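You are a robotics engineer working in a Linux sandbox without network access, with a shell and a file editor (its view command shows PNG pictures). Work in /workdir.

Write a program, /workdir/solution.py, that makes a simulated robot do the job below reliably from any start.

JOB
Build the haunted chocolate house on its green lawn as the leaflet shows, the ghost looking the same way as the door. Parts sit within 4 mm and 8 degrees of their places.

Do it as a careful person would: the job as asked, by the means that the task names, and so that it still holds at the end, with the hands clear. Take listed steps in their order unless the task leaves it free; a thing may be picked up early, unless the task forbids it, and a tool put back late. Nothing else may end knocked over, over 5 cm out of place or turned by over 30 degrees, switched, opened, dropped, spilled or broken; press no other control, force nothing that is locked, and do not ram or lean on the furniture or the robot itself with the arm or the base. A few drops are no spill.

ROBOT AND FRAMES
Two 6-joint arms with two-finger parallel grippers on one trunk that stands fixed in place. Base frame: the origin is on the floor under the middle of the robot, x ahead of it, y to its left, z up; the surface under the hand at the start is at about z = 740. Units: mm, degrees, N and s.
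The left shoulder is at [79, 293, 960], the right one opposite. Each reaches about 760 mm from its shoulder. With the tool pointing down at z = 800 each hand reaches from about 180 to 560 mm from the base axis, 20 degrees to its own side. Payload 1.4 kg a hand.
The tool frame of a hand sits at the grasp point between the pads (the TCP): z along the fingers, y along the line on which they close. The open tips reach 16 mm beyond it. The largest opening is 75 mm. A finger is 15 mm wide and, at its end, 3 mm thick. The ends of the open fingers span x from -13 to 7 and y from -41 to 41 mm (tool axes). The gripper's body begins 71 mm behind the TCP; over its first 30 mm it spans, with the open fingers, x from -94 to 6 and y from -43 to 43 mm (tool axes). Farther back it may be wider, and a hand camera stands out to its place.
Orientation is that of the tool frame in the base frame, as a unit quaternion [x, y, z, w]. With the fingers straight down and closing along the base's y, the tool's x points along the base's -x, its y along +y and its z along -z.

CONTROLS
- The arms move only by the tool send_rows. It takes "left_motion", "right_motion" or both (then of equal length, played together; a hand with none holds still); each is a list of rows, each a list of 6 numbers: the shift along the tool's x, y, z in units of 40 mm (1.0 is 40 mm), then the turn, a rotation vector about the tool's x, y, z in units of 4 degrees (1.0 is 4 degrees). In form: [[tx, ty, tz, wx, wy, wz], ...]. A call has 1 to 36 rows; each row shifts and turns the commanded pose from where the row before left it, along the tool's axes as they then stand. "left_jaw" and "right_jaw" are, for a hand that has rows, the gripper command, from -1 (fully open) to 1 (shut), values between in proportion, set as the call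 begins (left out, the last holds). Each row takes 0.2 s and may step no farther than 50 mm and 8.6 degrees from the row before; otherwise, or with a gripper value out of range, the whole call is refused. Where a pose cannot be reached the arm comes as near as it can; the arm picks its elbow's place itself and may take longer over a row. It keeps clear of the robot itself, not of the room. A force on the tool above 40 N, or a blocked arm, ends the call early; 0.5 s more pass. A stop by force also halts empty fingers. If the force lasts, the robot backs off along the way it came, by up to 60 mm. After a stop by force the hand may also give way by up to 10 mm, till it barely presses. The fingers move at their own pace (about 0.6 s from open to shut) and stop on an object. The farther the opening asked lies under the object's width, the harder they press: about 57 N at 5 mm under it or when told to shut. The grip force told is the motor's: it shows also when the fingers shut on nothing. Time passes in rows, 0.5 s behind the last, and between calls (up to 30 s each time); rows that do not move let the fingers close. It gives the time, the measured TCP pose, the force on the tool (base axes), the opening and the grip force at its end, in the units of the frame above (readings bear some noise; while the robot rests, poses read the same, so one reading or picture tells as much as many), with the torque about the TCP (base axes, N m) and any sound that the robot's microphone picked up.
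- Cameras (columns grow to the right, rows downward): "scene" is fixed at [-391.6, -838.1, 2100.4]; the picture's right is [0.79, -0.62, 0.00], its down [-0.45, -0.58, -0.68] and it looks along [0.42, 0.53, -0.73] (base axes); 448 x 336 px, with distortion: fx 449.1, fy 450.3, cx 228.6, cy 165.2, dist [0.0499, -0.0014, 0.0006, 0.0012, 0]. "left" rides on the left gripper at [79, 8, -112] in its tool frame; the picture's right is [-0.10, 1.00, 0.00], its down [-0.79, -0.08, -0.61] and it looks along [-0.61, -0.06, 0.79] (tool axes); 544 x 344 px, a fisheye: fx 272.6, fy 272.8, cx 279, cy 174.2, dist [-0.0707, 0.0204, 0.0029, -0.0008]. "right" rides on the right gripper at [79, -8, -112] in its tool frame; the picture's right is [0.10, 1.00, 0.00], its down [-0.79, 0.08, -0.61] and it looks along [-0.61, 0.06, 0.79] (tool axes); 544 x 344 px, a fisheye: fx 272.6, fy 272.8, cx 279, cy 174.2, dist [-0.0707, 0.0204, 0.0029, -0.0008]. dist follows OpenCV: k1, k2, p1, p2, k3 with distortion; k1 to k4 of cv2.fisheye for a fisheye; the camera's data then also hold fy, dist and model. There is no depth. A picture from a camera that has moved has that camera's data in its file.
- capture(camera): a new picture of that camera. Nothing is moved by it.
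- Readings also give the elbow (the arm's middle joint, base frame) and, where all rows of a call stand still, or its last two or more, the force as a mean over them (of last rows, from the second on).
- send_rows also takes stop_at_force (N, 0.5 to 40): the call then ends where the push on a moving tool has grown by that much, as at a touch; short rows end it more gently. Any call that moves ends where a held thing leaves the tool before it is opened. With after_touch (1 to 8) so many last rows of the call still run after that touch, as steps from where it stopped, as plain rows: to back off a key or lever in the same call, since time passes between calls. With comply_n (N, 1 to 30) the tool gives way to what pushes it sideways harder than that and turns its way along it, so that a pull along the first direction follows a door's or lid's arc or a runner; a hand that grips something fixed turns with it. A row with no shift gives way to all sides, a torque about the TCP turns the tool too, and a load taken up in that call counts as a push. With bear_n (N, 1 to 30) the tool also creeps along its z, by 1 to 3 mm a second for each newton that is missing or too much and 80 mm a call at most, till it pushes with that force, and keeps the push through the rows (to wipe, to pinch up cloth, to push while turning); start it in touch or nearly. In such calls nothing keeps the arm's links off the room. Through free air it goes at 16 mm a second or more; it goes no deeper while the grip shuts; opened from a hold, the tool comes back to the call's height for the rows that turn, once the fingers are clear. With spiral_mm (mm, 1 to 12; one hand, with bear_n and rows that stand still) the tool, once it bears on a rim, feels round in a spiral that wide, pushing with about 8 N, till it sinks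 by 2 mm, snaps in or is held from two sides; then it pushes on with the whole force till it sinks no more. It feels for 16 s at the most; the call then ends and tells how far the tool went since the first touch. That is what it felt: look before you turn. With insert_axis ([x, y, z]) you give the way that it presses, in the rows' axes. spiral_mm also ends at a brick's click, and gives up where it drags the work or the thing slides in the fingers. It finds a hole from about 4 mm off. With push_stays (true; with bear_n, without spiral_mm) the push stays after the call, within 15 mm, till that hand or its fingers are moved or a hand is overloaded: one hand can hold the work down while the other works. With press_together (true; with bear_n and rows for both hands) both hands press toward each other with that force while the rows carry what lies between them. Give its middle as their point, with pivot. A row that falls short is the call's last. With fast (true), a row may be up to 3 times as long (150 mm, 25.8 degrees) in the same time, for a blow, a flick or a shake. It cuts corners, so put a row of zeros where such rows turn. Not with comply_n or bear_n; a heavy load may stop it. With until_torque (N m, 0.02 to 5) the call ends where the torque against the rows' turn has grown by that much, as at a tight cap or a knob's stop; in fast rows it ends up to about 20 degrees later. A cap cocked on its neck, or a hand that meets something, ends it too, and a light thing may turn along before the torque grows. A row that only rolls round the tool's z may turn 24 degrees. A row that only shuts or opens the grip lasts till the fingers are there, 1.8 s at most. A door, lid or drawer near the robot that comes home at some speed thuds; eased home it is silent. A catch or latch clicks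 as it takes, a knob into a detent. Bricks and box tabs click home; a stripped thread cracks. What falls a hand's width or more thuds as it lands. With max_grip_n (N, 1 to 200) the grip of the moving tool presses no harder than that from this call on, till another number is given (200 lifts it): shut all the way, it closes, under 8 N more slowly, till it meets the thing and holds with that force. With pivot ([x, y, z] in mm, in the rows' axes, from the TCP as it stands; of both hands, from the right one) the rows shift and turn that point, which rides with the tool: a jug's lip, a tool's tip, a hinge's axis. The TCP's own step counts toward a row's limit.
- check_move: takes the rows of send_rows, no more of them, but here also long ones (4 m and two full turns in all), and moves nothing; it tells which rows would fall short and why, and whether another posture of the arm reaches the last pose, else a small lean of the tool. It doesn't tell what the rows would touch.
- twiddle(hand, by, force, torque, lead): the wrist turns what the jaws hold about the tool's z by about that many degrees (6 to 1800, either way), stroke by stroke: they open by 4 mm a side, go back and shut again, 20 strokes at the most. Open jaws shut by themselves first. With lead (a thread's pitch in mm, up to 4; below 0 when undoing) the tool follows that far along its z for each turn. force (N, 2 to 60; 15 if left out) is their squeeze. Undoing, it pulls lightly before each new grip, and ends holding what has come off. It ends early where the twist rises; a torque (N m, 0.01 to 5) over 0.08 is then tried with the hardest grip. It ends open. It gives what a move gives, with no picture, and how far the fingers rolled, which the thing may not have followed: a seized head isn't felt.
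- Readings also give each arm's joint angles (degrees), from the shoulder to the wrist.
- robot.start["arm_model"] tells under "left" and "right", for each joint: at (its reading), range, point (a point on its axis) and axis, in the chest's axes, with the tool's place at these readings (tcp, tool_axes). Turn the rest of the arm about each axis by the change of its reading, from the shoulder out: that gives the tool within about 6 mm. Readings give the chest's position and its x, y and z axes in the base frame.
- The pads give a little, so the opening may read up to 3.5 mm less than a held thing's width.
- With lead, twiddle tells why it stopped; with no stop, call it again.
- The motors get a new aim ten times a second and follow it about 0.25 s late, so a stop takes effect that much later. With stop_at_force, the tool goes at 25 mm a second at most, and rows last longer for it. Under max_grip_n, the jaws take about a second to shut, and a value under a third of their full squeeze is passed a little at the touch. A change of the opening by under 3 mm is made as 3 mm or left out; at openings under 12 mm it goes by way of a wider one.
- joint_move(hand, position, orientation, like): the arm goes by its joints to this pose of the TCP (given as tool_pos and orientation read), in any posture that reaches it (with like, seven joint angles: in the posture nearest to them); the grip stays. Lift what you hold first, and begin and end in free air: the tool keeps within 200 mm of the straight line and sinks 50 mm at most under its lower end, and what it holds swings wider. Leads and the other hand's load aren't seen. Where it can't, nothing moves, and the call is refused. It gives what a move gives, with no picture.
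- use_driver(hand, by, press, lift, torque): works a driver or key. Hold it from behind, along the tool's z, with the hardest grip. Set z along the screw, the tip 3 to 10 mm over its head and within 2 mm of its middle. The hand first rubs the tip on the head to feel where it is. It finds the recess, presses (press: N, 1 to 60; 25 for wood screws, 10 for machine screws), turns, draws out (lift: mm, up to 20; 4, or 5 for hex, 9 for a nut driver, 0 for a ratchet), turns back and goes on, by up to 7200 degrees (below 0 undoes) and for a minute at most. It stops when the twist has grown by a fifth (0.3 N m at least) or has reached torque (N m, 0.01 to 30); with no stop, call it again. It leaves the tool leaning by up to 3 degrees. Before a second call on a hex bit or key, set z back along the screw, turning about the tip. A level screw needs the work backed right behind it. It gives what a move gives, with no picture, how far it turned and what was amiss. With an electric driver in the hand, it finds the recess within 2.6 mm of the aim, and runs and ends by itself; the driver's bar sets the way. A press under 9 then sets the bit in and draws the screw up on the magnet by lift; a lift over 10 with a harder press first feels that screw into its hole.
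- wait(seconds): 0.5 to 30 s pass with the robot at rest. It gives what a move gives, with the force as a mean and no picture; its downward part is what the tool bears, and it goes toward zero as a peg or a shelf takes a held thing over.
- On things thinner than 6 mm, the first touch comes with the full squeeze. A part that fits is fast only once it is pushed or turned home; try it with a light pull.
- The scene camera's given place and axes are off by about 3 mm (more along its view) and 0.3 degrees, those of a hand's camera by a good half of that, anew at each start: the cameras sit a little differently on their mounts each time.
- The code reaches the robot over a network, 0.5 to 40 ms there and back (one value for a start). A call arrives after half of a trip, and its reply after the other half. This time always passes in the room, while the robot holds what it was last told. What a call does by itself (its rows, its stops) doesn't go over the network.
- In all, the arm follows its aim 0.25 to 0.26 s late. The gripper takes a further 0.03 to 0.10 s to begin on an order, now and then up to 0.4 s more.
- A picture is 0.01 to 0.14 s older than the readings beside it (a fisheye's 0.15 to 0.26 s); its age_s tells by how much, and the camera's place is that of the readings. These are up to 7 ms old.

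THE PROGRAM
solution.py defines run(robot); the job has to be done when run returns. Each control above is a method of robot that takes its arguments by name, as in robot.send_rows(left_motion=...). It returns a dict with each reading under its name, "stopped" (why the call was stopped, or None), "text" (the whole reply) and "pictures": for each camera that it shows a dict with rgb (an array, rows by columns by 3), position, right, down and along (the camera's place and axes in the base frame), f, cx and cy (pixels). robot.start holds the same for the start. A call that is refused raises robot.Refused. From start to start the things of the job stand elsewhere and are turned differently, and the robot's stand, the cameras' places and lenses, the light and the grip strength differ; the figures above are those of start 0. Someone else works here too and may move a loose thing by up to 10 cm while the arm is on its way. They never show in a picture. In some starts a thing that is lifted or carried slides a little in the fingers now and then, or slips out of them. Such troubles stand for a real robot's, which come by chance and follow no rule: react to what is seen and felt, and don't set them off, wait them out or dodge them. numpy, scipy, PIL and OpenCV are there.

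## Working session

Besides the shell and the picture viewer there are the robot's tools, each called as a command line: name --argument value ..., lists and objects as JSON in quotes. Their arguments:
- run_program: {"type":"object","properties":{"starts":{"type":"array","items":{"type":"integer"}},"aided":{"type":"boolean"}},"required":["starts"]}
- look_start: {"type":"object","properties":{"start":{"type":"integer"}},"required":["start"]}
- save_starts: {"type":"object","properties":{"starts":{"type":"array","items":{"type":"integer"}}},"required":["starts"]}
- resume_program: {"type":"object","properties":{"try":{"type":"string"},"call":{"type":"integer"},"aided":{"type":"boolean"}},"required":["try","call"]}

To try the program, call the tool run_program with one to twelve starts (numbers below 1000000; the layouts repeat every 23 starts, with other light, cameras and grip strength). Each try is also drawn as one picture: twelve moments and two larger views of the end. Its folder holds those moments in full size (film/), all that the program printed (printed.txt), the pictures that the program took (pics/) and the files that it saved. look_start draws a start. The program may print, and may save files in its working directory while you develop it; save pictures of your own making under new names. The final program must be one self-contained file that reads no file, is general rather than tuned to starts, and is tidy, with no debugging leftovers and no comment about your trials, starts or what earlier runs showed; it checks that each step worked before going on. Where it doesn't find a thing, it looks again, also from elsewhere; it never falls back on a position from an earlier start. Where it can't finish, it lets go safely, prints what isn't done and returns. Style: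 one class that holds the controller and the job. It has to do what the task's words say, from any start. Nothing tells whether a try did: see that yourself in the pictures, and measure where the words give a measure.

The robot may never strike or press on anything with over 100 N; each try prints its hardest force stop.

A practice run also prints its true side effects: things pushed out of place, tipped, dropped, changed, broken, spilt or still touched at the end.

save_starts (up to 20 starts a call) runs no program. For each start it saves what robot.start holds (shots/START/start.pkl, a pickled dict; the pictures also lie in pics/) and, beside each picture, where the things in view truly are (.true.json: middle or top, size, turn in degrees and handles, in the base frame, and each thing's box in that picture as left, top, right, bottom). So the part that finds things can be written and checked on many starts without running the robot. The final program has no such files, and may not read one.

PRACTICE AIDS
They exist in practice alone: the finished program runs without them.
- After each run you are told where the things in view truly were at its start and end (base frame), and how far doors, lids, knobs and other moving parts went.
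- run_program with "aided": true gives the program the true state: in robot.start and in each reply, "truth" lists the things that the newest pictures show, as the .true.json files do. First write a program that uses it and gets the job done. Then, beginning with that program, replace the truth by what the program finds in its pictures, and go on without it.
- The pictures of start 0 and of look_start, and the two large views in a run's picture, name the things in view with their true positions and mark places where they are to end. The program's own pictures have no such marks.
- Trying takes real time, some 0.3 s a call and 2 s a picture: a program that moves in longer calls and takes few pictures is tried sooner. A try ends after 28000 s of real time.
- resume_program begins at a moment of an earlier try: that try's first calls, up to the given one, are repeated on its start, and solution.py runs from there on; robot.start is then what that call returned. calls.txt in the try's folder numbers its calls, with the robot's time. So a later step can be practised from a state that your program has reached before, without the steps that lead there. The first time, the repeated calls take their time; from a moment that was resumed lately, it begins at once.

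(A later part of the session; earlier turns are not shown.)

```bash
cd /workdir && ls && wc src/*.py && cat build.sh && cat src/p4*.py
```

```text
a.py
asp.py
asp2.py
base.py
build.sh
cal.pkl
cal1.py
cal2.py
cal3.py
cam.py
cam2.py
carve.py
col.py
col2.py
colours.pkl
colplot.py
cv.py
cw19.pkl
dl.sh
dp.py
dz.py
dz2.py
e1.py
e2.py
e3.py
e4.py
e5.py
ed.py
eg.py
ev.sh
evo.py
face.py
fake.py
fb.py
fb.sh
fc.py
fs.py
geofit.py
geofit2.py
gf1.py
gf2.py
gf3.py
ghosts.pkl
ih.py
ii.py
in2.py
inn.py
ins.py
is.py
kin.py
lawnfit.pkl
lg.sh
lk.py
log.pkl
mk.sh
mo.py
montage.py
mv.py
mvd.py
obs.pkl
old
pics
pt.py
pt2.py
pt3.py
pt4.py
pt5.py
pt6.py
pt7.py
ptall.sh
pts.sh
reach.py
res.sh
rp.py
rpa.sh
rpc.py
rs.py
rt.py
runs
shots
slip.py
solution.py
src
st.py
st1.py
start0
sup.py
sv.py
t1.py
t10.py
t11.py
t12.py
t2.py
t3.py
t4.py
t5.py
t6.py
t7.py
t8.py
t9.py
top.py
tr.py
truth.py
tt.py
v
vt.py
wb.py
why.py
x1.py
x2.py
x3.py
x4.py
xdrop.py
zo.py
   231   1030   9812 src/dev.py
   494   3224  24961 src/p1.py
   694   4965  41458 src/p2.py
   535   3812  33345 src/p3.py
   624   3581  32562 src/p4.py
  2578  16612 142138 total
#!/bin/bash
# ./build.sh [dev]
cd /workdir; cat src/p1.py src/p2.py src/p3.py src/p4.py > solution.py
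if [ -n "$1" ]; then cat src/dev.py >> solution.py; fi
if [ -n "$2" ]; then cat $2 >> solution.py; fi

    # ------------------------------------------------------------ looking about

    def viewpoints(self, arm, spot, distance):
        """Postures that show a spot in the open part of an arm's picture, each with its cost, heading and lean."""
        headings, leans = (grid.ravel() for grid in np.meshgrid(np.arange(0, 360, 15.0), np.arange(-30, 46, 7.5)))
        sight = apply(arm.mount, distance * unit(np.array([0, -0.27, 1])))[0]
        joints = self.joints_for(arm, shift(*spot) @ turn(Z, headings) @ turn(Y, -leans) @ DOWN @ shift(*-sight))
        room = joint_room(joints)
        costs = 10 / room.clip(1) + length(joints - arm.joints) / 200
        return tuple(values[room > 4] for values in (joints, costs, headings, leans))

    def look_at(self, spot, distance, heading=None, lean=0.0):
        """Takes a picture of a spot, if possible looking towards this heading. Returns None if no hand gets there."""
        options = []
        for arm in self.arms.values():
            joints, costs, headings, leans = self.viewpoints(arm, spot, distance)
            costs += np.abs(leans - lean) / 20 + 0.6 * arm.parked + 9 * bool(arm.held)
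            if heading is not None:
                costs += np.abs((headings - heading + 180) % 360 - 180) / 30
            options += zip(costs, itertools.repeat(arm), joints)
        obstacles = self.obstacles()
        clear = ((arm, joints) for _, arm, joints in sorted(options, key=lambda option: option[0])
                 if self.clearance(arm, joints[None], OPEN, obstacles, self.load(arm))[0] > 26)
        for arm, joints in itertools.islice(clear, 0, 15, 7):
            if self.attempt(self.travel, arm, joints, None if arm.held else OPEN):
                return self.look(arm)
        return None

    def watch(self, arm, goal, ways):
        """Has the free arm watch from the side while this one brings its thing to a goal and leaves by these ways."""
        watcher, thing = self.arms[OTHER[arm.hand]], arm.held
        tool, spot = goal @ np.linalg.inv(thing.pose), apply(goal, thing.shape.middle)[0]
        there, *leaving = (self.body(arm, self.joints_for(arm, shift(*way) @ tool)) for way in (np.zeros(3), *ways))
        joints, costs, _, leans = map(np.concatenate, zip(*(self.viewpoints(watcher, spot, distance)
                                                            for distance in (220, 280, 350, 440))))
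        eyes = (self.tool_at(watcher, joints) @ watcher.mount)[:, :3, 3]
        marks = apply(goal, thing.shape.corners[(thing.shape.corners @ BEARINGS.T).argmax(0)])
        sights = marks + (eyes[:, None] - marks) * np.linspace(0.03, 0.75, 25)[:, None, None, None]
        worth = (distances(self.obstacles() + there, sights) > 0).all(0).mean(1)
        worth *= 0.25 + np.abs(unit(eyes - spot) @ tool[:3, 1])
        costs += np.abs(leans - 25) / 40 - 4 * np.log(worth / length(eyes - spot) + 1e-6)
        working = grown(sum(leaving, there), ARMS_APART)
        obstacles = self.obstacles() + working + self.other_arm(watcher)
        clear = (posture for posture in joints[np.argsort(costs)]
                 if self.clearance(watcher, posture[None], OPEN, obstacles)[0] > 20)
        for posture in itertools.islice(clear, 5):
            if self.route(watcher, self.posture(watcher), posture, working)[0] >= 0:
                if self.attempt(self.travel, watcher, posture, OPEN, False):
                    self.watcher, thing.doubt = watcher, 1.0
                    return
        self.park(watcher)

    def survey(self):
        """Looks over the whole table, from other sides too while a thing is missing."""
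        views = [self.make_view(arm, self.robot.start['pictures'][arm.hand]) for arm in self.arms.values()]
        for view in views:
            self.calibrate(view)
        wanted = [self.lawn, self.block, *(thing for thing in self.things if thing.kind in LOOSE)]
        for swing in (0, 50, -50):
            for x, y, heading in SURVEY:
                views.append(self.look_at((x, y, TABLE), 350, heading + swing, 15 * (x > 500)))
            views = [view for view in views if view]
            for thing in wanted:
                if thing.pose is None:
                    self.seek(thing, views)
            if all(thing.pose is not None for thing in wanted):
                break
        memory = self.remember()
        self.seek(self.leaflet, views)
        pose = self.leaflet.pose
        self.restore(memory)
        self.leaflet.pose = pose
        self.find_edge(views)

    @staticmethod
    def astray(thing):
        """Whether a thing has fallen, or the fingers keep missing it."""
        return thing.dropped is not None or thing.misses >= 2

    def find(self, thing):
        """Looks for a thing that is not where it was: first near its last place, then all over the table."""
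        last = thing.dropped if thing.dropped is not None else self.place(thing)[:2, 3] if self.known(thing) else None
        spots = [] if last is None else [(*last, heading) for heading in (0, 80, -80)]
        standing = thing.kind in TRAYS or thing.kind in LOOSE and not self.astray(thing)
        views, studied, former = [], [], (thing.parent, thing.pose)
        for x, y, heading in spots + [(x, y, heading + swing) for swing in (25, -25) for x, y, heading in SURVEY]:
            view = self.look_at((x, y, TABLE), 400 if thing is self.lawn else 330, heading)
            views = views[-2:] + [view] if view else views
            if view and (self.stays(view, thing) or standing and self.seek(thing, views)
                         or len(views) == 3 and thing.kind not in TRAYS and self.study(thing, views, studied)):
                thing.dropped, thing.missed, thing.misses = None, False, 0
                return True
        self.reset(thing, *former, spread(1, 1, 0.5, 0.5, 0.5, 1))
        thing.missed, thing.misses = False, 0
        return False

    def stays(self, view, thing):
        """Whether a view shows a part in the slot or hole where it was last known to be."""
        if thing.parent is None or thing.misses >= 2:
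            return False
        self.track(view, thing)
        return thing.support >= 0.65 and thing.shown >= 12

    def study(self, part, views, studied):
        """Looks closely at a spot where these views show a part's colours, unless it has been studied already.

        Returns whether the part was found there.
        """
        part.parent = part.pose = None
        score, pose = self.lies_shown(part, [self.clues(view) for view in views])[0]
        self.take_readings(self.reply)
        spot = apply(pose, part.shape.middle)[0]
        if score < 0.12 or any(length(spot - other) < 30 for other in studied):
            return False
        studied.append(spot)
        close = [self.look_at(spot, 170 + 1.2 * part.shape.radius, heading, 8) for heading in (-110, 0, 110)]
        close = [view for view in close if view]
        if not self.seek_fallen(part, (views + close)[-3:]):
            return False
        if self.upright(part) and part.pose[2, 3] < TABLE + 3:
            self.suppose(part, on_table(part.pose), 1.5)
        return True

    def inspect(self, parts, view=None):
        """Measures how parts stand on the lawn, from other sides too till each has shown well and in its place.

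        A part that no picture shows where it should is looked for on the table.
        """
        absences = {part.number: 0 for part in parts}
        for heading in (None, 55, -55, 0):
            if not view:
                spot = np.mean([apply(self.place(part), part.shape.middle)[0] for part in parts], 0)
                view = self.look_at(spot, 300, heading, 20)
            for part in parts if view and not self.lawn.missed else ():
                self.track(view, part)
                if part.shown >= 20:
                    absences[part.number] += 1 if part.support < 0.4 else -9
                    parts = [other for other in parts if other is not part or part.support < 0.55 or not self.seated(part)]
            if not parts:
                return
            view = None
        for part in parts:
            if absences[part.number] >= 2:
                self.find(part)

    def find_face(self, ghost):
        """Looks at the ghost from several sides till its face has shown well."""
        for swing in (0, 0, 120, -120, 60, -60, 180):
            if ghost.face.max() > 1.5:
                return
            pose = self.place(ghost)
            front = pose @ turn(Z, FACINGS[ghost.face.argmax()] if ghost.face.max() > 0.2 else swing)
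            self.look_at(pose[:3, 3] + [0, 0, 35], 190, np.degrees(np.arctan2(front[1, 1], front[0, 1])), 22)
            if ghost.missed:
                raise RuntimeError('the ghost is not where it was')

    # ------------------------------------------------------------ handling

    def root(self, thing):
        return thing if thing.parent is None or self.in_hand(thing) else self.root(thing.parent)

    def nudged(self, thing):
        """Allows for a small shift of whatever a thing stands in."""
        if thing is not None:
            self.loosen(self.root(thing), spread(1, 1, 0, 0, 0, 0.5))

    def take(self, plan):
        """Goes to a thing step by step, making sure that it is still there, and grips it."""
        arm, thing, grasp, way, giver = plan.arm, plan.thing, plan.grasp, plan.way, self.holder()
        root, planned = self.root(thing), self.place(thing) @ grasp.pose

        def aim(share):
            tool = self.place(thing) @ grasp.pose
            change = as_step(between(planned, tool))
            if root.missed or length(change[:3]) > 16 or length(change[3:]) > 8:
                raise RuntimeError(f'the {root.kind} is not where it was')
            return shift(*(share * way)) @ tool @ shift(z=grasp.sink * (share == 0))

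        def failure(words):
            self.loosen(root, self.slack(root))
            for other in thing.grasps:
                other.failures += 0.7 * (other.point == grasp.point) + 0.3 * (other is grasp)
            return RuntimeError(f'the fingers {words} the {thing.kind}')

        thing.misses += 1
        self.travel(arm, self.joints_for(arm, aim(1)), plan.gap, alone=not giver)
        self.look(arm)
        above = ((apply(self.place(thing), thing.shape.corners) - planned[:3, 3]) @ unit(way)).max() + 23
        tolerance = 1.2 if grasp.sink else 4, (plan.gap - grasp.width) / 8, 4
        self.lead(arm, lambda: aim(np.clip(above / length(way), 0.1, 0.8)), tolerance)
        lag = self.slide(arm, aim(0), 0.3, pressing=True)
        if length(lag[:3]) > 5 + grasp.sink:
            raise failure('met')
        self.look(arm)
        if length(between(aim(0), self.place(arm.tool))[:3, 3]) > 6 + grasp.sink / 2:
            raise failure('are not at')
        self.play(arm, [self.posture(arm)], 0.0, pressing=True, max_grip_n=DRAG_GRIP if thing.kind in TRAYS else GRIP)
        self.nudged(None if giver else thing.parent)
        if not -4.5 < arm.gap - grasp.width < 4:
            self.play(arm, [self.posture(arm)], plan.gap, pressing=True)
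            raise failure('missed')
        thing.origin, thing.misses = None if giver else (thing.parent, thing.pose), 0
        self.hand_over(thing, arm.tool)
        arm.held, arm.grasp = thing, grasp
        if giver:
            giver.held = None
        loose = np.array([1, 0, 1, grasp.pinch, 1, thing.kind in ROUND or grasp.pinch])
        thing.pose = as_pose(as_step(thing.pose @ grasp.pose) * loose) @ np.linalg.inv(grasp.pose)
        axes = adjoint(np.linalg.inv(thing.pose))
        self.renew(thing, axes * loose @ np.linalg.inv(axes), axes @ spread(0.6, 0.4, 0.6, 0.6, 0.7, 0.6) @ axes.T)

    def shove(self, plan):
        """Pushes a fallen part along with the shut fingertips."""
        arm, part = plan.arm, plan.thing
        pushed = shift(*plan.push) @ self.place(part)
        self.mind_block()
        self.travel(arm, self.joints_for(arm, shift(*plan.way) @ plan.start), 0.0)
        self.look(arm)
        self.lead(arm, lambda: shift(*0.3 * plan.way) @ plan.start, (2, 2, 1.2))
        part.dropped = apply(pushed, part.shape.middle)[0, :2]
        if length(self.slide(arm, plan.start, 0.3, pressing=True)[:3]) > 6:
            raise RuntimeError(f'the fingers met the {part.kind}')
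        self.reset(part, None, pushed, spread(6, 6, 6, 6, 6, 6))
        self.slide(arm, shift(*plan.push) @ plan.start, 0.2, pressing=True)
        self.slide(arm, shift(*-6 * unit(plan.push)) @ self.place(arm.tool), 0.3, pressing=True)
        self.leave(arm)

    def pass_over(self, giver):
        """Offers the held part to the other hand, which takes it by a proper grasp. Returns False if they can't meet."""
        thing = giver.held
        self.leave(giver)
        self.loosen(thing, self.slack(thing))
        self.look(giver)
        plan = self.meeting(giver, thing, self.present_grasp(giver))
        if not plan:
            return False
        self.travel(giver, plan.posture)
        self.loosen(thing, self.slack(thing))
        self.look(giver)
        plan.way = (self.place(thing) @ plan.grasp.pose)[:3, :3] @ WITHDRAWAL[-1, :3, 3]
        try:
            self.take(plan)
        except RuntimeError:
            plan.grasp.failures += 1
            self.withdraw(plan.arm)
            raise
        self.play(giver, [self.posture(giver)], min(giver.grasp.width + 12, OPEN), pressing=True)
        self.withdraw(giver)
        self.loosen(thing, self.slack(thing) / 4)
        self.look(giver)
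        self.park(giver)
        return True

    def withdraw(self, arm):
        """Draws an empty hand straight back if it is near the other one."""
        near = length(self.place(arm.tool)[:3, 3] - self.place(self.arms[OTHER[arm.hand]].tool)[:3, 3])
< truncated lines 385-456 >
...wn, aside, jams = np.array([0, 0, -1, 0, 0, 0]), 0.0, np.zeros(2)
        for _ in range(5):
            rooms = self.dip_room(arm, thing, self.site(base, seat), self.present_grasp(arm))
            if rooms.max() < -1:
                break
            choice = np.argmax(rooms.clip(max=6) + rooms / 100 - jams)
            end = choices[choice]
            self.lead(arm, lambda: ends(end, [(-2.5, aside, 4, lean)])[0], (1.5, 0.8, 1.8), end)
            pose = press([(-2.5, aside + wag, height, lean) for wag, height in DIP_STEPS])
            _, across, height = between(end, pose @ end)[:3, 3] - [0, 0, depth]
            if height < -2:
                pose = press([(along, aside, -4, lean) for along in (-1, 0.5, 2, 3)]
                             + [(3, aside, -4, tilt) for tilt in np.linspace(lean, 0, 5)[1:]]
                             + [(2, aside, -6, 0), (1, aside, -8, 0)], [0 * down, 3 * down])
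                for push in (4, 7, 10):
                    if 0.8 < pose[2, 3] < depth - 3 * (push > 4):
                        pose = press([], WIGGLE + push * down)
                if pose[2, 3] < 2.5 and length(pose[:2, 3]) < 3.5:
                    return
                jams[choice] += 1
            else:
                aside = np.clip(aside - 0.5 * across, -1.5, 1.5)
            self.relax(arm)
            self.slide(arm, shift(z=np.clip(depth + 8 - pose[2, 3], 8, 18)) @ self.place(arm.tool), 0.15)
            self.nudged(base)
            self.look_holding(arm)
        raise RuntimeError(f'the {thing.kind} did not go in')

    def set_down(self, arm, base, seat):
        """Lowers the held thing onto the table or, the roof, onto the gables."""
        for height, tolerance in ((RISE, 4), (4, 0.8 if base else 4)):
            self.lead(arm, lambda: shift(z=height) @ self.site(base, seat), (max(tolerance, 1.5), tolerance, 2.5))
        self.slide(arm, shift(z=-2) @ self.site(base, seat) @ np.linalg.inv(arm.held.pose), 0.1, pressing=True)

    def let_go(self, arm, base=None, seat=None):
        thing = arm.held
        gap, _ = self.opening(arm, thing, self.place(thing), self.present_grasp(arm))
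        self.attempt(self.relax, arm)
        self.attempt(self.play, arm, [self.posture(arm)], gap, True)
        if not arm.held:
            return
        self.hand_over(thing, base)
        arm.held = None
        if thing.kind in FOOT and base:
            turned = as_step(between(seat, thing.pose))[5] * (thing.kind in ROUND)
            self.reset(thing, base, seat @ turn(Z, turned), spread(0.4, 0.4, 0.8, 2, 0.7, 0.5))
        elif base:
            self.reset(thing, base, seat @ shift(y=between(seat, thing.pose)[1, 3]), spread(0.6, 1.5, 0.5, 0.4, 1, 0.4))
        elif self.upright(thing):
            self.suppose(thing, on_table(thing.pose), 3.0)
        else:
            self.loosen(thing, self.slack(thing))
        self.leave(arm)
        if base:
            self.inspect([thing], self.watcher and self.look(self.watcher))
        else:
            self.look(arm)

    # ------------------------------------------------------------ the job

    @staticmethod
    def alike(thing, pose):
        """All poses in which a thing looks as it does in this one."""
        step = {'door gable': 360, 'ghost': 360}.get(thing.kind, 15 if thing.kind in ROUND else 180)
        return pose @ turn(Z, np.arange(0, 360, step))

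    def seats(self, part):
        """All poses on its base in which a part stands right."""
        facing = FACINGS[part.face.argmax()] if part.kind == 'ghost' else 0
        return self.alike(part, shift(*part.spot[:3]) @ turn(Z, part.spot[3] - facing))

    def goals(self, part):
        return self.place(part.base) @ self.seats(part)

    def seated(self, part):
        for seat in self.seats(part) if part.parent is part.base else ():
            miss = between(seat, part.pose)
            turned = as_step(miss)[3:] * [1, 1, part.kind not in ROUND or part.kind == 'ghost']
            if length(apply(miss, part.shape.middle) - part.shape.middle)[0] < 3.2 and length(turned) < 5.5:
                return True
        return False

    def stands(self, thing):
        """Poses on the table with free room for a thing and the fingers."""
        headings = range(0, {'ghost': 360, 'door gable': 360}.get(thing.kind, 1 if thing.kind in ROUND else 180), 30)
        poses = np.array([shift(x, y, TABLE) @ turn(Z, heading)
                          for x in range(240, 601, 40) for y in range(-400, 481, 40) for heading in headings])
        return poses[self.table_room(thing, poses, (1, 0.7, 0.35)) > 30]

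    def hand_on(self, thing, limit=np.inf):
        """Sets a part down on the table where a hand can take it on to its place within a cost. Returns whether it did."""
        goals = self.goals(thing)
        stands, costs = self.stands(thing), [grasp.cost for grasp in thing.grasps]
        resting = self.strain(thing, stands)
        there = (resting + self.strain(thing, [self.place(thing)], costs)).min(1)
        ranks = there + (resting + self.strain(thing, goals[:1], self.grasp_costs(thing, goals[0]))).reshape(len(stands), 2, -1).min(2).T
        best = sorted((rank[k], k) for rank in ranks for k in np.argsort(rank)[:6] if rank[k] < HOPELESS)
        for stand in stands[[k for _, k in best]]:
            onward = self.plan(thing, [stand], goals, 6)
            if onward and onward.cost > limit:
                break
            plan = onward and self.plan(thing, [self.place(thing)], self.alike(thing, stand))
            if plan:
                self.take(plan)
                self.put(plan.arm, None, self.alike(thing, stand))
                return True
        return False

    def put(self, arm, base, seats):
        """Puts the held thing on one of these seats; failing that upright on the table, or there as it hangs."""
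        thing, seat = arm.held, self.carry(arm, base, seats)
        hanging = DOWN @ thing.pose
        low = apply(hanging, thing.shape.corners)[:, 2].min()
        for attitude in np.eye(4), shift(*-apply(hanging, thing.shape.middle)[0, :2], -low) @ hanging:
            if seat is None:
                base, stands = None, self.alike(thing, self.stands(thing)[:, None]).reshape(-1, 4, 4) @ attitude
                rooms = joint_room(self.joints_for(arm, stands @ np.linalg.inv(thing.pose)))
                seat = self.carry(arm, None, stands[np.argsort(-rooms)[:60:2]])
        if seat is not None:
            (self.insert if base and thing.kind in FOOT else self.set_down)(arm, base, seat)
            self.let_go(arm, base, seat)
        elif not self.pass_over(arm):
            raise RuntimeError(f'there is no place for the {thing.kind}')

    def drag(self, tray, path):
        """Slides a tray along as much of a path as one hand can, by the web between two holes. Returns whether it did."""
        for count in sorted({int(np.ceil(share * len(path))) for share in (1, 0.8, 0.6, 0.45, 0.3)} - {1}, reverse=True):
            plan = self.plan(tray, path[:count - 1], path[count - 1:count], 5)
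            if plan:
                arm = plan.arm
                self.take(plan)
                if tray is self.block:
                    self.mind_block()
                tools = path[:count] @ np.linalg.inv(tray.pose)
                tools[:, 2, 3] = self.place(arm.tool)[2, 3] + 1
                postures = np.vstack([self.posture(arm), self.joints_for(arm, tools[1:])])
                try:
                    self.play(arm, self.paced(arm, postures, 0.3), pressing=True)
                finally:
                    if arm.held:
                        self.let_go(arm)
                return True
        tray.attempts += len(path) > 1
        return False

    def shift_lawn(self, staying=-DRAG_COST):
        """Drags the lawn if the steps left are much easier elsewhere. Returns whether it did."""
        blocks = np.array([shift(-pull) @ self.block.pose for pull in (0, 50, 100)])

        def cost_at(lawns):
            apart = [distances([(self.block.shape, block)], apply(lawns, rim(self.lawn.shape) + [0, 0, 9])).min(1) for block in blocks]
            return (self.effort(lawns, blocks) + [0, DRAG_COST, DRAG_COST + 0.5] + HOPELESS * (np.transpose(apart) < [0, 12, 12])).min(1)

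        return self.drag(self.lawn, self.drag_path(self.lawn, cost_at, staying))

    def mind_block(self):
        """Notes where the block stands before the hands first move it."""
        if self.block_home is None:
            self.block_home = self.place(self.block)

    def draw_block_near(self):
        """Drags the block to where the gables are within reach. Returns whether it did."""
        return self.drag(self.block, self.drag_path(self.block, lambda blocks: self.effort([self.lawn.pose], blocks)[0]))

    def put_block_back(self):
        """Drags the block back if it stands far from where it stood. Returns whether it did."""
        def away(poses):
            return length(apply(poses, rim(self.block.shape)) - apply(self.block_home, rim(self.block.shape))).mean(-1)

        return (self.block_home is not None and away(self.block.pose) > 30
                and self.drag(self.block, self.drag_path(self.block, lambda blocks: away(blocks) / 4)))

    def fetch_early(self):
        """Brings a loose part nearer if the house would later bar the way to it. Returns whether it did."""
        memory, barred = self.remember(), None
        for part in self.parts:
            if part.parent is None and part.pose is not None and not part.attempts:
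                barred = barred if self.plan(part, [part.pose], [part.pose], 6) else part
            part.parent, part.pose = part.base, self.seats(part)[0]
        self.restore(memory)
        if barred:
            barred.attempts += 1
        return barred and self.known(barred.base) and self.hand_on(barred)

    def ease(self, part, cost):
        """Moves the block, the lawn or a part itself so that its step costs less. Returns whether it did."""
        if part.kind in LOOSE:
            eased = self.hand_on(part, cost - HANDING_ON)
        else:
            eased = (part.parent is self.block and self.draw_block_near() or self.shift_lawn()
                     or self.hand_on(part, cost - 2 * HANDING_ON))
        return eased or cost == np.inf and self.shift_lawn(HOPELESS)

    def pass_on(self, arm):
        """Goes on with a part that a hand still holds. One that the other hand keeps missing is laid back."""
        part = arm.held
        if part.misses >= 2 and part.origin:
            self.put(arm, None, [self.place(part.origin[0]) @ part.origin[1]])
        elif not (arm.grasp.pinch and self.pass_over(arm)):
            unsure = part.kind == 'ghost' and part.face.max() < 0.5
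            self.put(arm, part.base, [] if unsure else self.seats(part))

    def recover(self, part, plan):
        """Picks up a fallen part, by the given plan if there is no pinch, or else pushes it into the open."""
        plan = self.rescue(part) or plan
        if plan:
            self.take(plan)
            part.face = np.zeros(len(FACINGS))
            return
        plan = self.freeing(part)
        if not plan:
            part.misses += 1
            raise RuntimeError(f'no hand can pick up the {part.kind}')
        self.shove(plan)

    def advance(self, part):
        """Does the next move that brings a part nearer to its place."""
        arm = self.holder()
        for thing in (self.lawn,) if arm else (self.lawn, part if self.astray(part) else self.root(part)):
            if (thing.pose is None or thing.missed or self.astray(thing)) and not self.find(thing):
                part.attempts += 5
                raise RuntimeError(f'the {thing.kind} is not to be seen')
        if arm:
            return self.pass_on(arm)
        for thing in self.things:
            if thing.parent is None and thing.missed:
                self.find(thing)
        for cover in self.parts:
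            if cover.kind == COVERS.get(part.kind) and cover.parent is cover.base and part.parent is part.base:
                return self.hand_on(cover)
        upright, bare = self.upright(part), len(self.family(self.lawn)) == 1
        if upright and bare and (self.shift_lawn() or self.fetch_early()):
            return
        if upright and 'gable' not in part.kind and self.put_block_back():
            return
        if part.kind == 'ghost' and upright:
            self.find_face(part)
        plan = (upright or part.kind != 'ghost') and self.plan(part, [self.place(part)], self.goals(part))
        cost = plan.cost if plan else np.inf
        if not upright and cost > AWKWARD + 4:
            self.recover(part, plan)
        elif not (upright and cost > AWKWARD and self.ease(part, cost)):
            if not plan:
                raise RuntimeError(f'no hand can bring the {part.kind} to its place')
            self.take(plan)
            self.put(plan.arm, part.base, self.seats(part))

    def parts_left(self):
        return [part for part in self.parts if not self.seated(part)]

    def check_house(self):
        """Measures the finished house anew: every part, and the way that the ghost looks."""
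        ghost = next(part for part in self.parts if part.kind == 'ghost')
        for part in self.parts:
            self.loosen(part, self.slack(part) / 25)
        self.inspect(self.parts)
        if ghost.parent is ghost.base:
            ghost.face *= 0.3 / max(ghost.face.max(), 0.3)
            self.find_face(ghost)

    def attempt(self, action, *arguments):
        """Does something that may go wrong; then the hands stop pressing. Returns whether it went well."""
        try:
            action(*arguments)
            return True
        except (RuntimeError, ValueError, self.robot.Refused) as trouble:
            print('Trouble:', trouble)
        for arm in self.arms.values():
            if length(between(arm.command, self.read_tool(arm.hand))[:3, 3]) > 6 and action != self.relax:
                self.attempt(self.relax, arm)
        return False

    def clear_hands(self):
        """Sets down what the hands still hold and takes them out of the way."""
        for arm in self.arms.values():
            if arm.held:
                self.put(arm, None, [])
        for arm in sorted(self.arms.values(), key=lambda arm: arm is not self.watcher):
            self.park(arm)

    def build(self):
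        self.attempt(self.survey)
        for _ in range(3):
            while self.parts_left() and self.parts_left()[0].attempts < ATTEMPTS:
                part = self.parts_left()[0]
                part.attempts += 1
                self.attempt(self.advance, part)
            if self.parts_left() or self.attempt(self.check_house) and not self.parts_left():
                break
        any(self.attempt(self.clear_hands) for _ in range(3))
        if self.parts_left():
            print('Not done:', ', '.join(part.kind for part in self.parts_left()))


def run(robot):
    Builder(robot).build()
```

```bash
cd /workdir && sed -n 235,312p src/p4.py
```

```text
        plan = self.meeting(giver, thing, self.present_grasp(giver))
        if not plan:
            return False
        self.travel(giver, plan.posture)
        self.loosen(thing, self.slack(thing))
        self.look(giver)
        plan.way = (self.place(thing) @ plan.grasp.pose)[:3, :3] @ WITHDRAWAL[-1, :3, 3]
        try:
            self.take(plan)
        except RuntimeError:
            plan.grasp.failures += 1
            self.withdraw(plan.arm)
            raise
        self.play(giver, [self.posture(giver)], min(giver.grasp.width + 12, OPEN), pressing=True)
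        self.withdraw(giver)
        self.loosen(thing, self.slack(thing) / 4)
        self.look(giver)
        self.park(giver)
        return True

    def withdraw(self, arm):
        """Draws an empty hand straight back if it is near the other one."""
        near = length(self.place(arm.tool)[:3, 3] - self.place(self.arms[OTHER[arm.hand]].tool)[:3, 3])
        if near < 90:
            self.relax(arm)
            self.slide(arm, self.place(arm.tool) @ shift(z=min(near / 2 - 85, -45)), 0.4)

    @staticmethod
    def present_grasp(arm):
        return Record(pose=np.linalg.inv(arm.held.pose), width=arm.grasp.width, spare=arm.grasp.spare)

    def check_hold(self, arm):
        """Makes sure that what a hand holds is still between its fingers. A plate may fall back into its slot."""
        thing = arm.held
        if thing and arm.gap < arm.grasp.width - min(5.5, 0.7 * arm.grasp.width):
            self.hand_over(thing, None)
            arm.held, thing.missed = None, True
            if thing.kind not in TRAYS:
                thing.dropped = apply(thing.pose, thing.shape.middle)[0, :2]
                racked = thing.origin and thing.origin[0] is self.block
                self.reset(thing, *(thing.origin if racked else (None, None)), spread(0.5, 0.5, 0.5, 2, 1, 0.5))
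            raise RuntimeError(f'the {thing.kind} slipped out')

    def look_holding(self, arm):
        """Looks at the held thing and its surroundings, first from the side if the other arm watches."""
        thing = arm.held
        self.loosen(thing, self.slack(thing) / 400)
        watched = bool(self.watcher and self.look(self.watcher)) and thing.shown >= 20 and thing.support > 0.5
        self.look(arm, trusting=watched and not self.lawn.missed)
        self.check_hold(arm)

    def carry(self, arm, base, seats):
        """Brings the held thing over the best of its seats on a base (None: the table). Returns that seat."""
        thing = arm.held
        self.leave(arm)
        grasp = self.present_grasp(arm)
        berths = [(self.berth(arm, thing, self.place(base) @ seat, grasp, True), seat) for seat in seats]
        berth, seat = min((pair for pair in berths if pair[0]), key=lambda pair: pair[0].cost, default=(None, None))
        if not berth:
            return None
        self.travel(arm, self.joints_for(arm, shift(*berth.loaded) @ shift(z=RISE) @ self.place(base) @ seat @ grasp.pose))
        if base:
            self.watch(arm, self.place(base) @ seat, [berth.empty])
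        self.look_holding(arm)
        return seat

    def site(self, base, seat):
        """The pose of a seat in the room, as long as its base shows where it should."""
        if base and self.root(base).missed:
            raise RuntimeError('the lawn is not where it was')
        return self.place(base) @ seat

    def insert(self, arm, base, seat):
        """Dips one end of the tab or peg into its hole, leads it to the hole's side, rights it and lets it down."""
        thing = arm.held
        (choices, lean), depth = foot_ends(thing.kind, np.linalg.inv(thing.pose)), FOOT[thing.kind][1]

        def ends(end, steps):
```

```bash
cd /workdir && sed -n 1,260p src/p3.py
```

```text
    def look(self, arm, trusting=False):
        """Takes a picture at rest and follows every thing that it should show.

        A trusting look refines what another has just made sure of.
        """
        if not self.resting:
            self.take_readings(self.robot.wait(seconds=0.5))
            self.resting = True
        view = self.make_view(arm, self.robot.capture(camera=arm.hand)['pictures'][arm.hand])
        for thing in self.things:
            if thing is not self.leaflet and self.known(thing) and (thing.parent is None or self.in_hand(thing)):
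                self.try_fit(view, thing, 0.45) if trusting else self.track(view, thing)
        return view

    def holder(self):
        return next((arm for arm in self.arms.values() if arm.held), None)

    def upright(self, thing):
        return self.place(thing)[2, 2] > 0.98

    def in_hand(self, thing):
        return any(thing is arm.held for arm in self.arms.values())

    def track(self, view, thing):
        """Fits a thing where it was, by colours or by edges alone, or where it has slid if that is clearly better.

        How a thing sits between the fingers is left open only to a good view from the other hand.
        """
        if self.in_hand(thing) and thing is not view.arm.held and len(self.outline(view, [thing]).owner) >= 20:
            self.loosen(thing, self.slack(thing) * thing.doubt)
            thing.doubt = 0.03
        before, family, support, enough = self.remember(), self.family(thing), None, 0.0
        for by_colour, slid in ((True, False), (False, False), (True, True)):
            self.restore(before)
            if slid:
                enough = max(0.8 if thing is view.arm.held else 0.6, support + 0.12)
                self.loosen(thing, self.slack(thing))
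                self.loosen(view.arm.tool, spread(*JOLT) * (thing is self.lawn and bool(self.holder())))
            share = self.fit(view, family, by_colour)
            if share >= enough:
                support, enough, best = share, share + 0.05, self.remember()
                seen = [(member.support, member.shown) for member in family]
            if support >= 0.85 or not any(shown for _, shown in seen):
                break
        self.restore(best if support >= 0.45 else before)
        for member, values in zip(family, seen):
            member.support, member.shown = values
        if thing is self.lawn and thing.shown > 60:
            thing.missed = thing.support < 0.45
        elif support >= 0.45 or thing is not self.lawn and sum(member.shown for member in family) > 25:
            thing.missed = support < 0.45
        for member in family:
            if member.kind == 'ghost' and member.support >= 0.45 and support >= 0.45:
                self.read_face(view, member)

    def slack(self, thing):
        """How a thing may have slid or leaned: on the table, between the fingers or in its place."""
        if thing.parent is None:
            axes = np.kron(np.eye(2), thing.pose[:3, :3].T)
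            sizes = (0, 0, 0, 4 * (thing.kind not in ROUND)) if self.upright(thing) else (1.5, 3, 3, 4)
            return axes @ spread(6, 6, *sizes) @ axes.T
        if self.in_hand(thing):
            axes, pinched = adjoint(np.linalg.inv(thing.pose)), self.holder().grasp.pinch
            return axes @ spread(1.5, 0.3, 1.5, 0.3 + 2 * pinched, 4, 0.3 + 2 * pinched) @ axes.T + spread(0, 0, 4, 0, 0, 0)
        return spread(2, 5, 2, 2, 3, 2) if thing.kind == 'roof' else spread(1, 1, 3, 3, 3, 0.3)

    # ------------------------------------------------------------ planning

    def joints_for(self, arm, tools):
        """The joint readings at which the tool truly has these poses."""
        nominal = np.linalg.inv(arm.base.pose) @ tools @ np.linalg.inv(arm.flange.pose @ arm.tool.pose)
        return arm_joints(arm.hand, nominal) - arm.offsets

    def tool_at(self, arm, joints):
        return arm.base.pose @ arm_frames(arm.hand, joints + arm.offsets)[-1] @ arm.flange.pose @ arm.tool.pose

    def obstacles(self, *without):
        """All that stands about, as models with their poses."""
        left_out = {member.number for thing in (*without, *(arm.held for arm in self.arms.values())) if thing
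                    for member in self.family(thing)}
        found = [(LEAFLET_SPACE if thing is self.leaflet else thing.shape, self.place(thing))
                 for thing in self.things if self.known(thing) and thing.number not in left_out]
        if self.leaflet.pose is None:
            found.append((UNSEEN_LEAFLET, np.eye(4)))
        if self.lawn.pose is None or self.block.pose is None:
            found.append((UNSEEN_SPACE, shift(z=50 * (self.lawn.pose is None and len(self.family(self.lawn)) > 3))))
        return found + [(ROBOT_TRUNK, np.eye(4)), (BACK_CORNERS, shift(self.edge))]

    def table_room(self, thing, poses, shares=(1,)):
        """The room about a thing's foot at these poses on the table, to what else stands there and to its edge."""
        (near, far), (right, left) = WORK_AREA
        grid = np.stack(np.meshgrid(np.arange(near, far, 4.0), np.arange(right, left, 4.0), TABLE + np.array([3, 16])), -1)
        room = distances(self.obstacles(thing) + [(DROP, shift(self.edge - 9))], grid).min(-1)
        points = apply(poses, np.vstack([rim(thing.shape) * share for share in shares]))
        return sample(np.pad(room, 1, constant_values=-FAR), (points[..., :2] - (near, right)) / 4 + 1).min(-1)

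    def bulk(self, thing, pose):
        """A thing at a pose as obstacles to the fingers; they may reach into a tray's holes."""
        return [(member.shape, pose @ between(self.place(thing), self.place(member)))
                for member in self.family(thing) if member.kind not in TRAYS]

    @staticmethod
    def load(arm):
        """Points on what a hand holds, in the tool frame."""
        return apply(arm.held.pose, SKINS[arm.held.kind]) if arm.held else NO_LOAD

    def clearance(self, arm, joints, gap, obstacles, load=NO_LOAD):
        """The room left about the arm and its load in each of these postures."""
        frames = arm.base.pose @ np.array(arm_frames(arm.hand, joints + arm.offsets))
        elbow, bend, wrist = frames[2:5, :, :3, 3]
        links = np.stack([(elbow + bend) / 2, (elbow + 3 * bend) / 4, bend, wrist, wrist + 40 * frames[4, :, :3, 0]], 1)
        room = np.minimum(distances(obstacles, links), links[..., 2] - TABLE).min(1) - 42
        return np.minimum(room, hand_room(self.tool_at(arm, joints), gap, obstacles, load))

    def way_out(self, arm, tool, gap, obstacles, load=NO_LOAD, upright=False):
        """The best straight way from a pose into free air, as its cost and its shift; None if there is none."""
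        up, back = np.array([0, 0, 1.0]), -tool[:3, 2]
        aside = np.vstack([0.2 * AROUND[::3], 0.6 * AROUND])
        headings = unit(np.vstack([up, back, up + back, up + aside] if not upright else [up]))
        poses = np.tile(tool, (len(headings), len(WAY_STEPS), 1, 1))
        poses[..., :3, 3] += headings[:, None] * WAY_STEPS[:, None]
        joints = self.joints_for(arm, poses)
        reached = np.minimum.accumulate(joint_room(joints), axis=1) > 1
        if not reached.any():
            return None
        clear = np.full(reached.shape, -FAR)
        clear[reached] = self.clearance(arm, joints[reached], gap, obstacles, load)
        ways = []
        for heading, room, postures in zip(headings, clear, joints):
            safe = np.minimum.accumulate(room) > min(room[0], 3) - 0.4
            for k in np.flatnonzero(safe & (room >= FREE_AIR) & (WAY_STEPS >= 35)):
                cost = (6 / (room[1:k + 1].clip(0, 12) + 1)).sum() / 5 + 1 - heading[2] + abs(WAY_STEPS[k] - 65) / 150
                ways.append((cost, heading * WAY_STEPS[k], postures[k]))
        for cost, way, posture in sorted(ways, key=lambda way: way[0])[:25]:
            if self.in_free_air(arm, posture, gap, obstacles, load):
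                return cost, way
        return None

    def in_free_air(self, arm, posture, gap, obstacles, load):
        """Whether the shoulder can lift the hand clear of everything from here."""
        lifted = posture - np.outer([0, 2, 4, 7, 10, 14, 19], [0, 1, 0, 0, 0, 0])
        return self.clearance(arm, lifted, gap, obstacles, load).min() >= FREE_AIR - 2

    def opening(self, arm, thing, pose, grasp):
        """The opening that leaves the fingers most room about a thing at this pose, and that room."""
        joints, others = self.joints_for(arm, pose @ grasp.pose)[None], self.obstacles(thing)
        own = self.bulk(thing, pose)
        gaps = np.unique(np.minimum(grasp.width + np.minimum([24, 16, 10, 6], grasp.spare), OPEN))
        rooms = [min(self.clearance(arm, joints, gap, others)[0] - 1.5, self.clearance(arm, joints, gap, own)[0] + 0.5,
                     (gap - grasp.width) / 2) + gap / 100 for gap in gaps]
        if self.clearance(arm, joints, grasp.width, others)[0] < 2.5:
            return gaps[-1], 0.0
        return gaps[np.argmax(rooms)], max(rooms)

    def dip_room(self, arm, thing, pose, grasp):
        """For either end of a part's foot, the room left to the hand and its joints while that end dips into the hole."""
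        ends, lean = foot_ends(thing.kind, grasp.pose)
        dips = np.array([shift(z=z) @ pose @ ends @ shift(x) @ turn(Y, lean) for x, z in ((-2, 13), (2, 6))])
        tools = (dips @ np.linalg.inv(ends) @ grasp.pose).reshape(4, 4, 4)
        joints, others = self.joints_for(arm, tools), self.obstacles(thing)
        room = np.minimum(hand_room(tools, grasp.width, [entry for entry in others if entry[0] is not self.lawn.shape]),
                          self.clearance(arm, joints, grasp.width, others) + 5)
        return np.minimum(room, 2 * joint_room(joints) + 3).reshape(2, 2).min(0)

    def berth(self, arm, thing, pose, grasp, placing):
        """How a hand comes to a thing at this pose and leaves, empty and loaded; None if it can't."""
        tool = pose @ grasp.pose
        joint_margin = joint_room(self.joints_for(arm, tool))
        if not joint_margin > 2:
            return None
        gap, room = self.opening(arm, thing, pose, grasp)
        if room < 1.5:
            return None
        inserting = placing and thing.kind in FOOT and pose[2, 3] > TABLE + 3
        dipping = self.dip_room(arm, thing, pose, grasp).max() if inserting else FAR
        if dipping < 2.5:
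            return None
        others, dragged = self.obstacles(thing), thing.kind in TRAYS
        empty = self.way_out(arm, tool, gap, others + self.bulk(thing, pose), upright=dragged)
        loaded = empty if dragged else empty and self.way_out(arm, shift(z=RISE) @ tool, grasp.width, others,
                                                              apply(np.linalg.inv(grasp.pose), SKINS[thing.kind]))
        if not loaded:
            return None
        sight = np.linspace((tool @ arm.mount)[:3, 3], tool[:3, 3] - [0, 0, 0 if dragged else 15], 40)[:-4]
        hidden = distances(others, sight).min() < 0
        eaves = hand_room(tool, gap, [entry for entry in others if entry[0] is MODELS['roof']], floor=False)
        crowding = 20 / np.clip(min(eaves, dipping), 2, 14)
        return Record(gap=gap, empty=empty[1], loaded=loaded[1],
                      cost=3 / room + 8 / joint_margin + empty[0] + loaded[0] + 2 * hidden + crowding)

    def plan(self, thing, path, goals, margin=3.0):
        """The best hand and grasp to take a thing along a path and on to one of the goals; None if there is none."""
        grasps, poses, options = thing.grasps, self.grasp_poses(thing), []
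        for arm in self.arms.values():
            tools = np.array([*path, *goals])[:, None] @ poses
            rooms = np.minimum(*(joint_room(self.joints_for(arm, shift(z=z) @ tools)) for z in (0, 2 * RISE)))
            first, last = rooms[:len(path)].min(0), rooms[len(path):]
            for goal, k in zip(*np.nonzero(np.minimum(first, last) > margin)):
                cost = grasps[k].cost + grasps[k].failures + 0.3 * arm.parked
                options.append((cost + 8 / first[k] + 8 / last[goal, k], cost, arm.hand, k, goal))
        berths, plans, tried = {}, [], set()
        for _, cost, hand, k, goal in sorted(options):
            arm, ends = self.arms[hand], []
            if len(plans) >= 14 or len(berths) > 400 or plans and len(berths) > 160:
                break
            if (hand, k) in tried:
                continue
            for end, placing in ((goals[goal], True), (path[0], False)):
                key = hand, placing, np.round(end @ poses[k], 1).tobytes()
                if key not in berths:
                    berths[key] = self.berth(arm, thing, end, grasps[k], placing)
                if not berths[key]:
                    break
                ends.append(berths[key])
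            else:
                tried.add((hand, k))
                postures = self.joints_for(arm, path @ poses[k])
                if self.clearance(arm, postures, grasps[k].width, self.obstacles(thing))[1:].min(initial=FAR) > 6:
                    cost += ends[0].cost + ends[1].cost
                    plans.append(Record(arm=arm, thing=thing, grasp=grasps[k], gap=ends[1].gap, way=ends[1].empty, cost=cost))
        return min(plans, key=lambda plan: plan.cost, default=None)

    def pinches(self, thing):
        """The pinches that suit a part as it lies, each drawn back till the fingertips clear what is under it."""
        pose, pinches = self.place(thing), []
        trays = [(tray.shape, tray.pose) for tray in (self.lawn, self.block) if tray.pose is not None]
        level = np.degrees(np.arctan2(-pose[2, 0], pose[2, 1]))
        rolls = turn(Z, level + np.arange(0, 180, 30) if thing.kind in ROUND else [0])
        for (point, line, width), roll in itertools.product(PINCHES[thing.kind], rolls):
            frame = roll @ shift(*point)
            frame[:3, :3] = frame[:3, :3] @ Rotation.align_vectors([line], [(0, 1, 0)])[0].as_matrix()
            tools = pose @ frame @ (turn(Y, np.arange(0, 360, 10))[:, None] @ turn(Z, [0, 180])).reshape(-1, 4, 4)
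            tools, edges = tools[tools[:, 2, 2] < -0.5], width > 10 and thing.kind not in ROUND
            backs = (3.3 - hand_room(tools, width + 6, trays)).clip(0) / -tools[:, 2, 2] if len(tools) else ()
            for tool, back in zip(tools, backs):
                tool = tool @ shift(z=-back)
                if back < (21 if edges else 10) and hand_room(tool, width + 3, self.bulk(thing, pose), floor=False) > 0:
                    cost = (8 if edges else 4) * (1 + tool[2, 2]) + length((point - thing.shape.middle)) / 40
                    pinches.append(Record(point=point, pose=between(pose, tool), width=width, spare=24, cost=cost,
                                          failures=0, pinch=True, sink=4.0 * (back > 11)))
        return pinches

    def meeting(self, giver, thing, hold):
        """The best plan for the other hand to take over a part that is held so; None if there is none."""
        taker, aloft, obstacles = self.arms[OTHER[giver.hand]], shift(z=2 * TABLE), self.obstacles(thing)

        def hand(grasp):
            parts = grown([(LINKS[6], aloft @ grasp.pose), (GRIPPER_BODY, aloft @ grasp.pose)], ARMS_APART - 3)
            return parts + [(gripper(round(grasp.width)), aloft @ grasp.pose)]

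        givings = self.joints_for(giver, MEETINGS[:, None] @ WITHDRAWAL[[0, -1]])
        giver_rooms = joint_room(givings).min(1)
        tools, givings, giver_rooms = (values[giver_rooms > 6] for values in (MEETINGS, givings, giver_rooms))
        beneath = distances(obstacles, tools[:, :3, 3] * [1, 1, 0] + [0, 0, TABLE + 10]).clip(0)
        efforts = (tools[:, 2, 3] - TABLE) / 100 - beneath / 40 + length(givings[:, 0] - READY) / 200
        costs = np.array([grasp.cost + grasp.failures for grasp in thing.grasps])
        if thing.kind not in ROUND:
            costs += np.min([(self.grasp_costs(thing, goal) + 10 / (rooms - 4).clip(0.1)).clip(max=12)
                             for goal in self.goals(thing)
```

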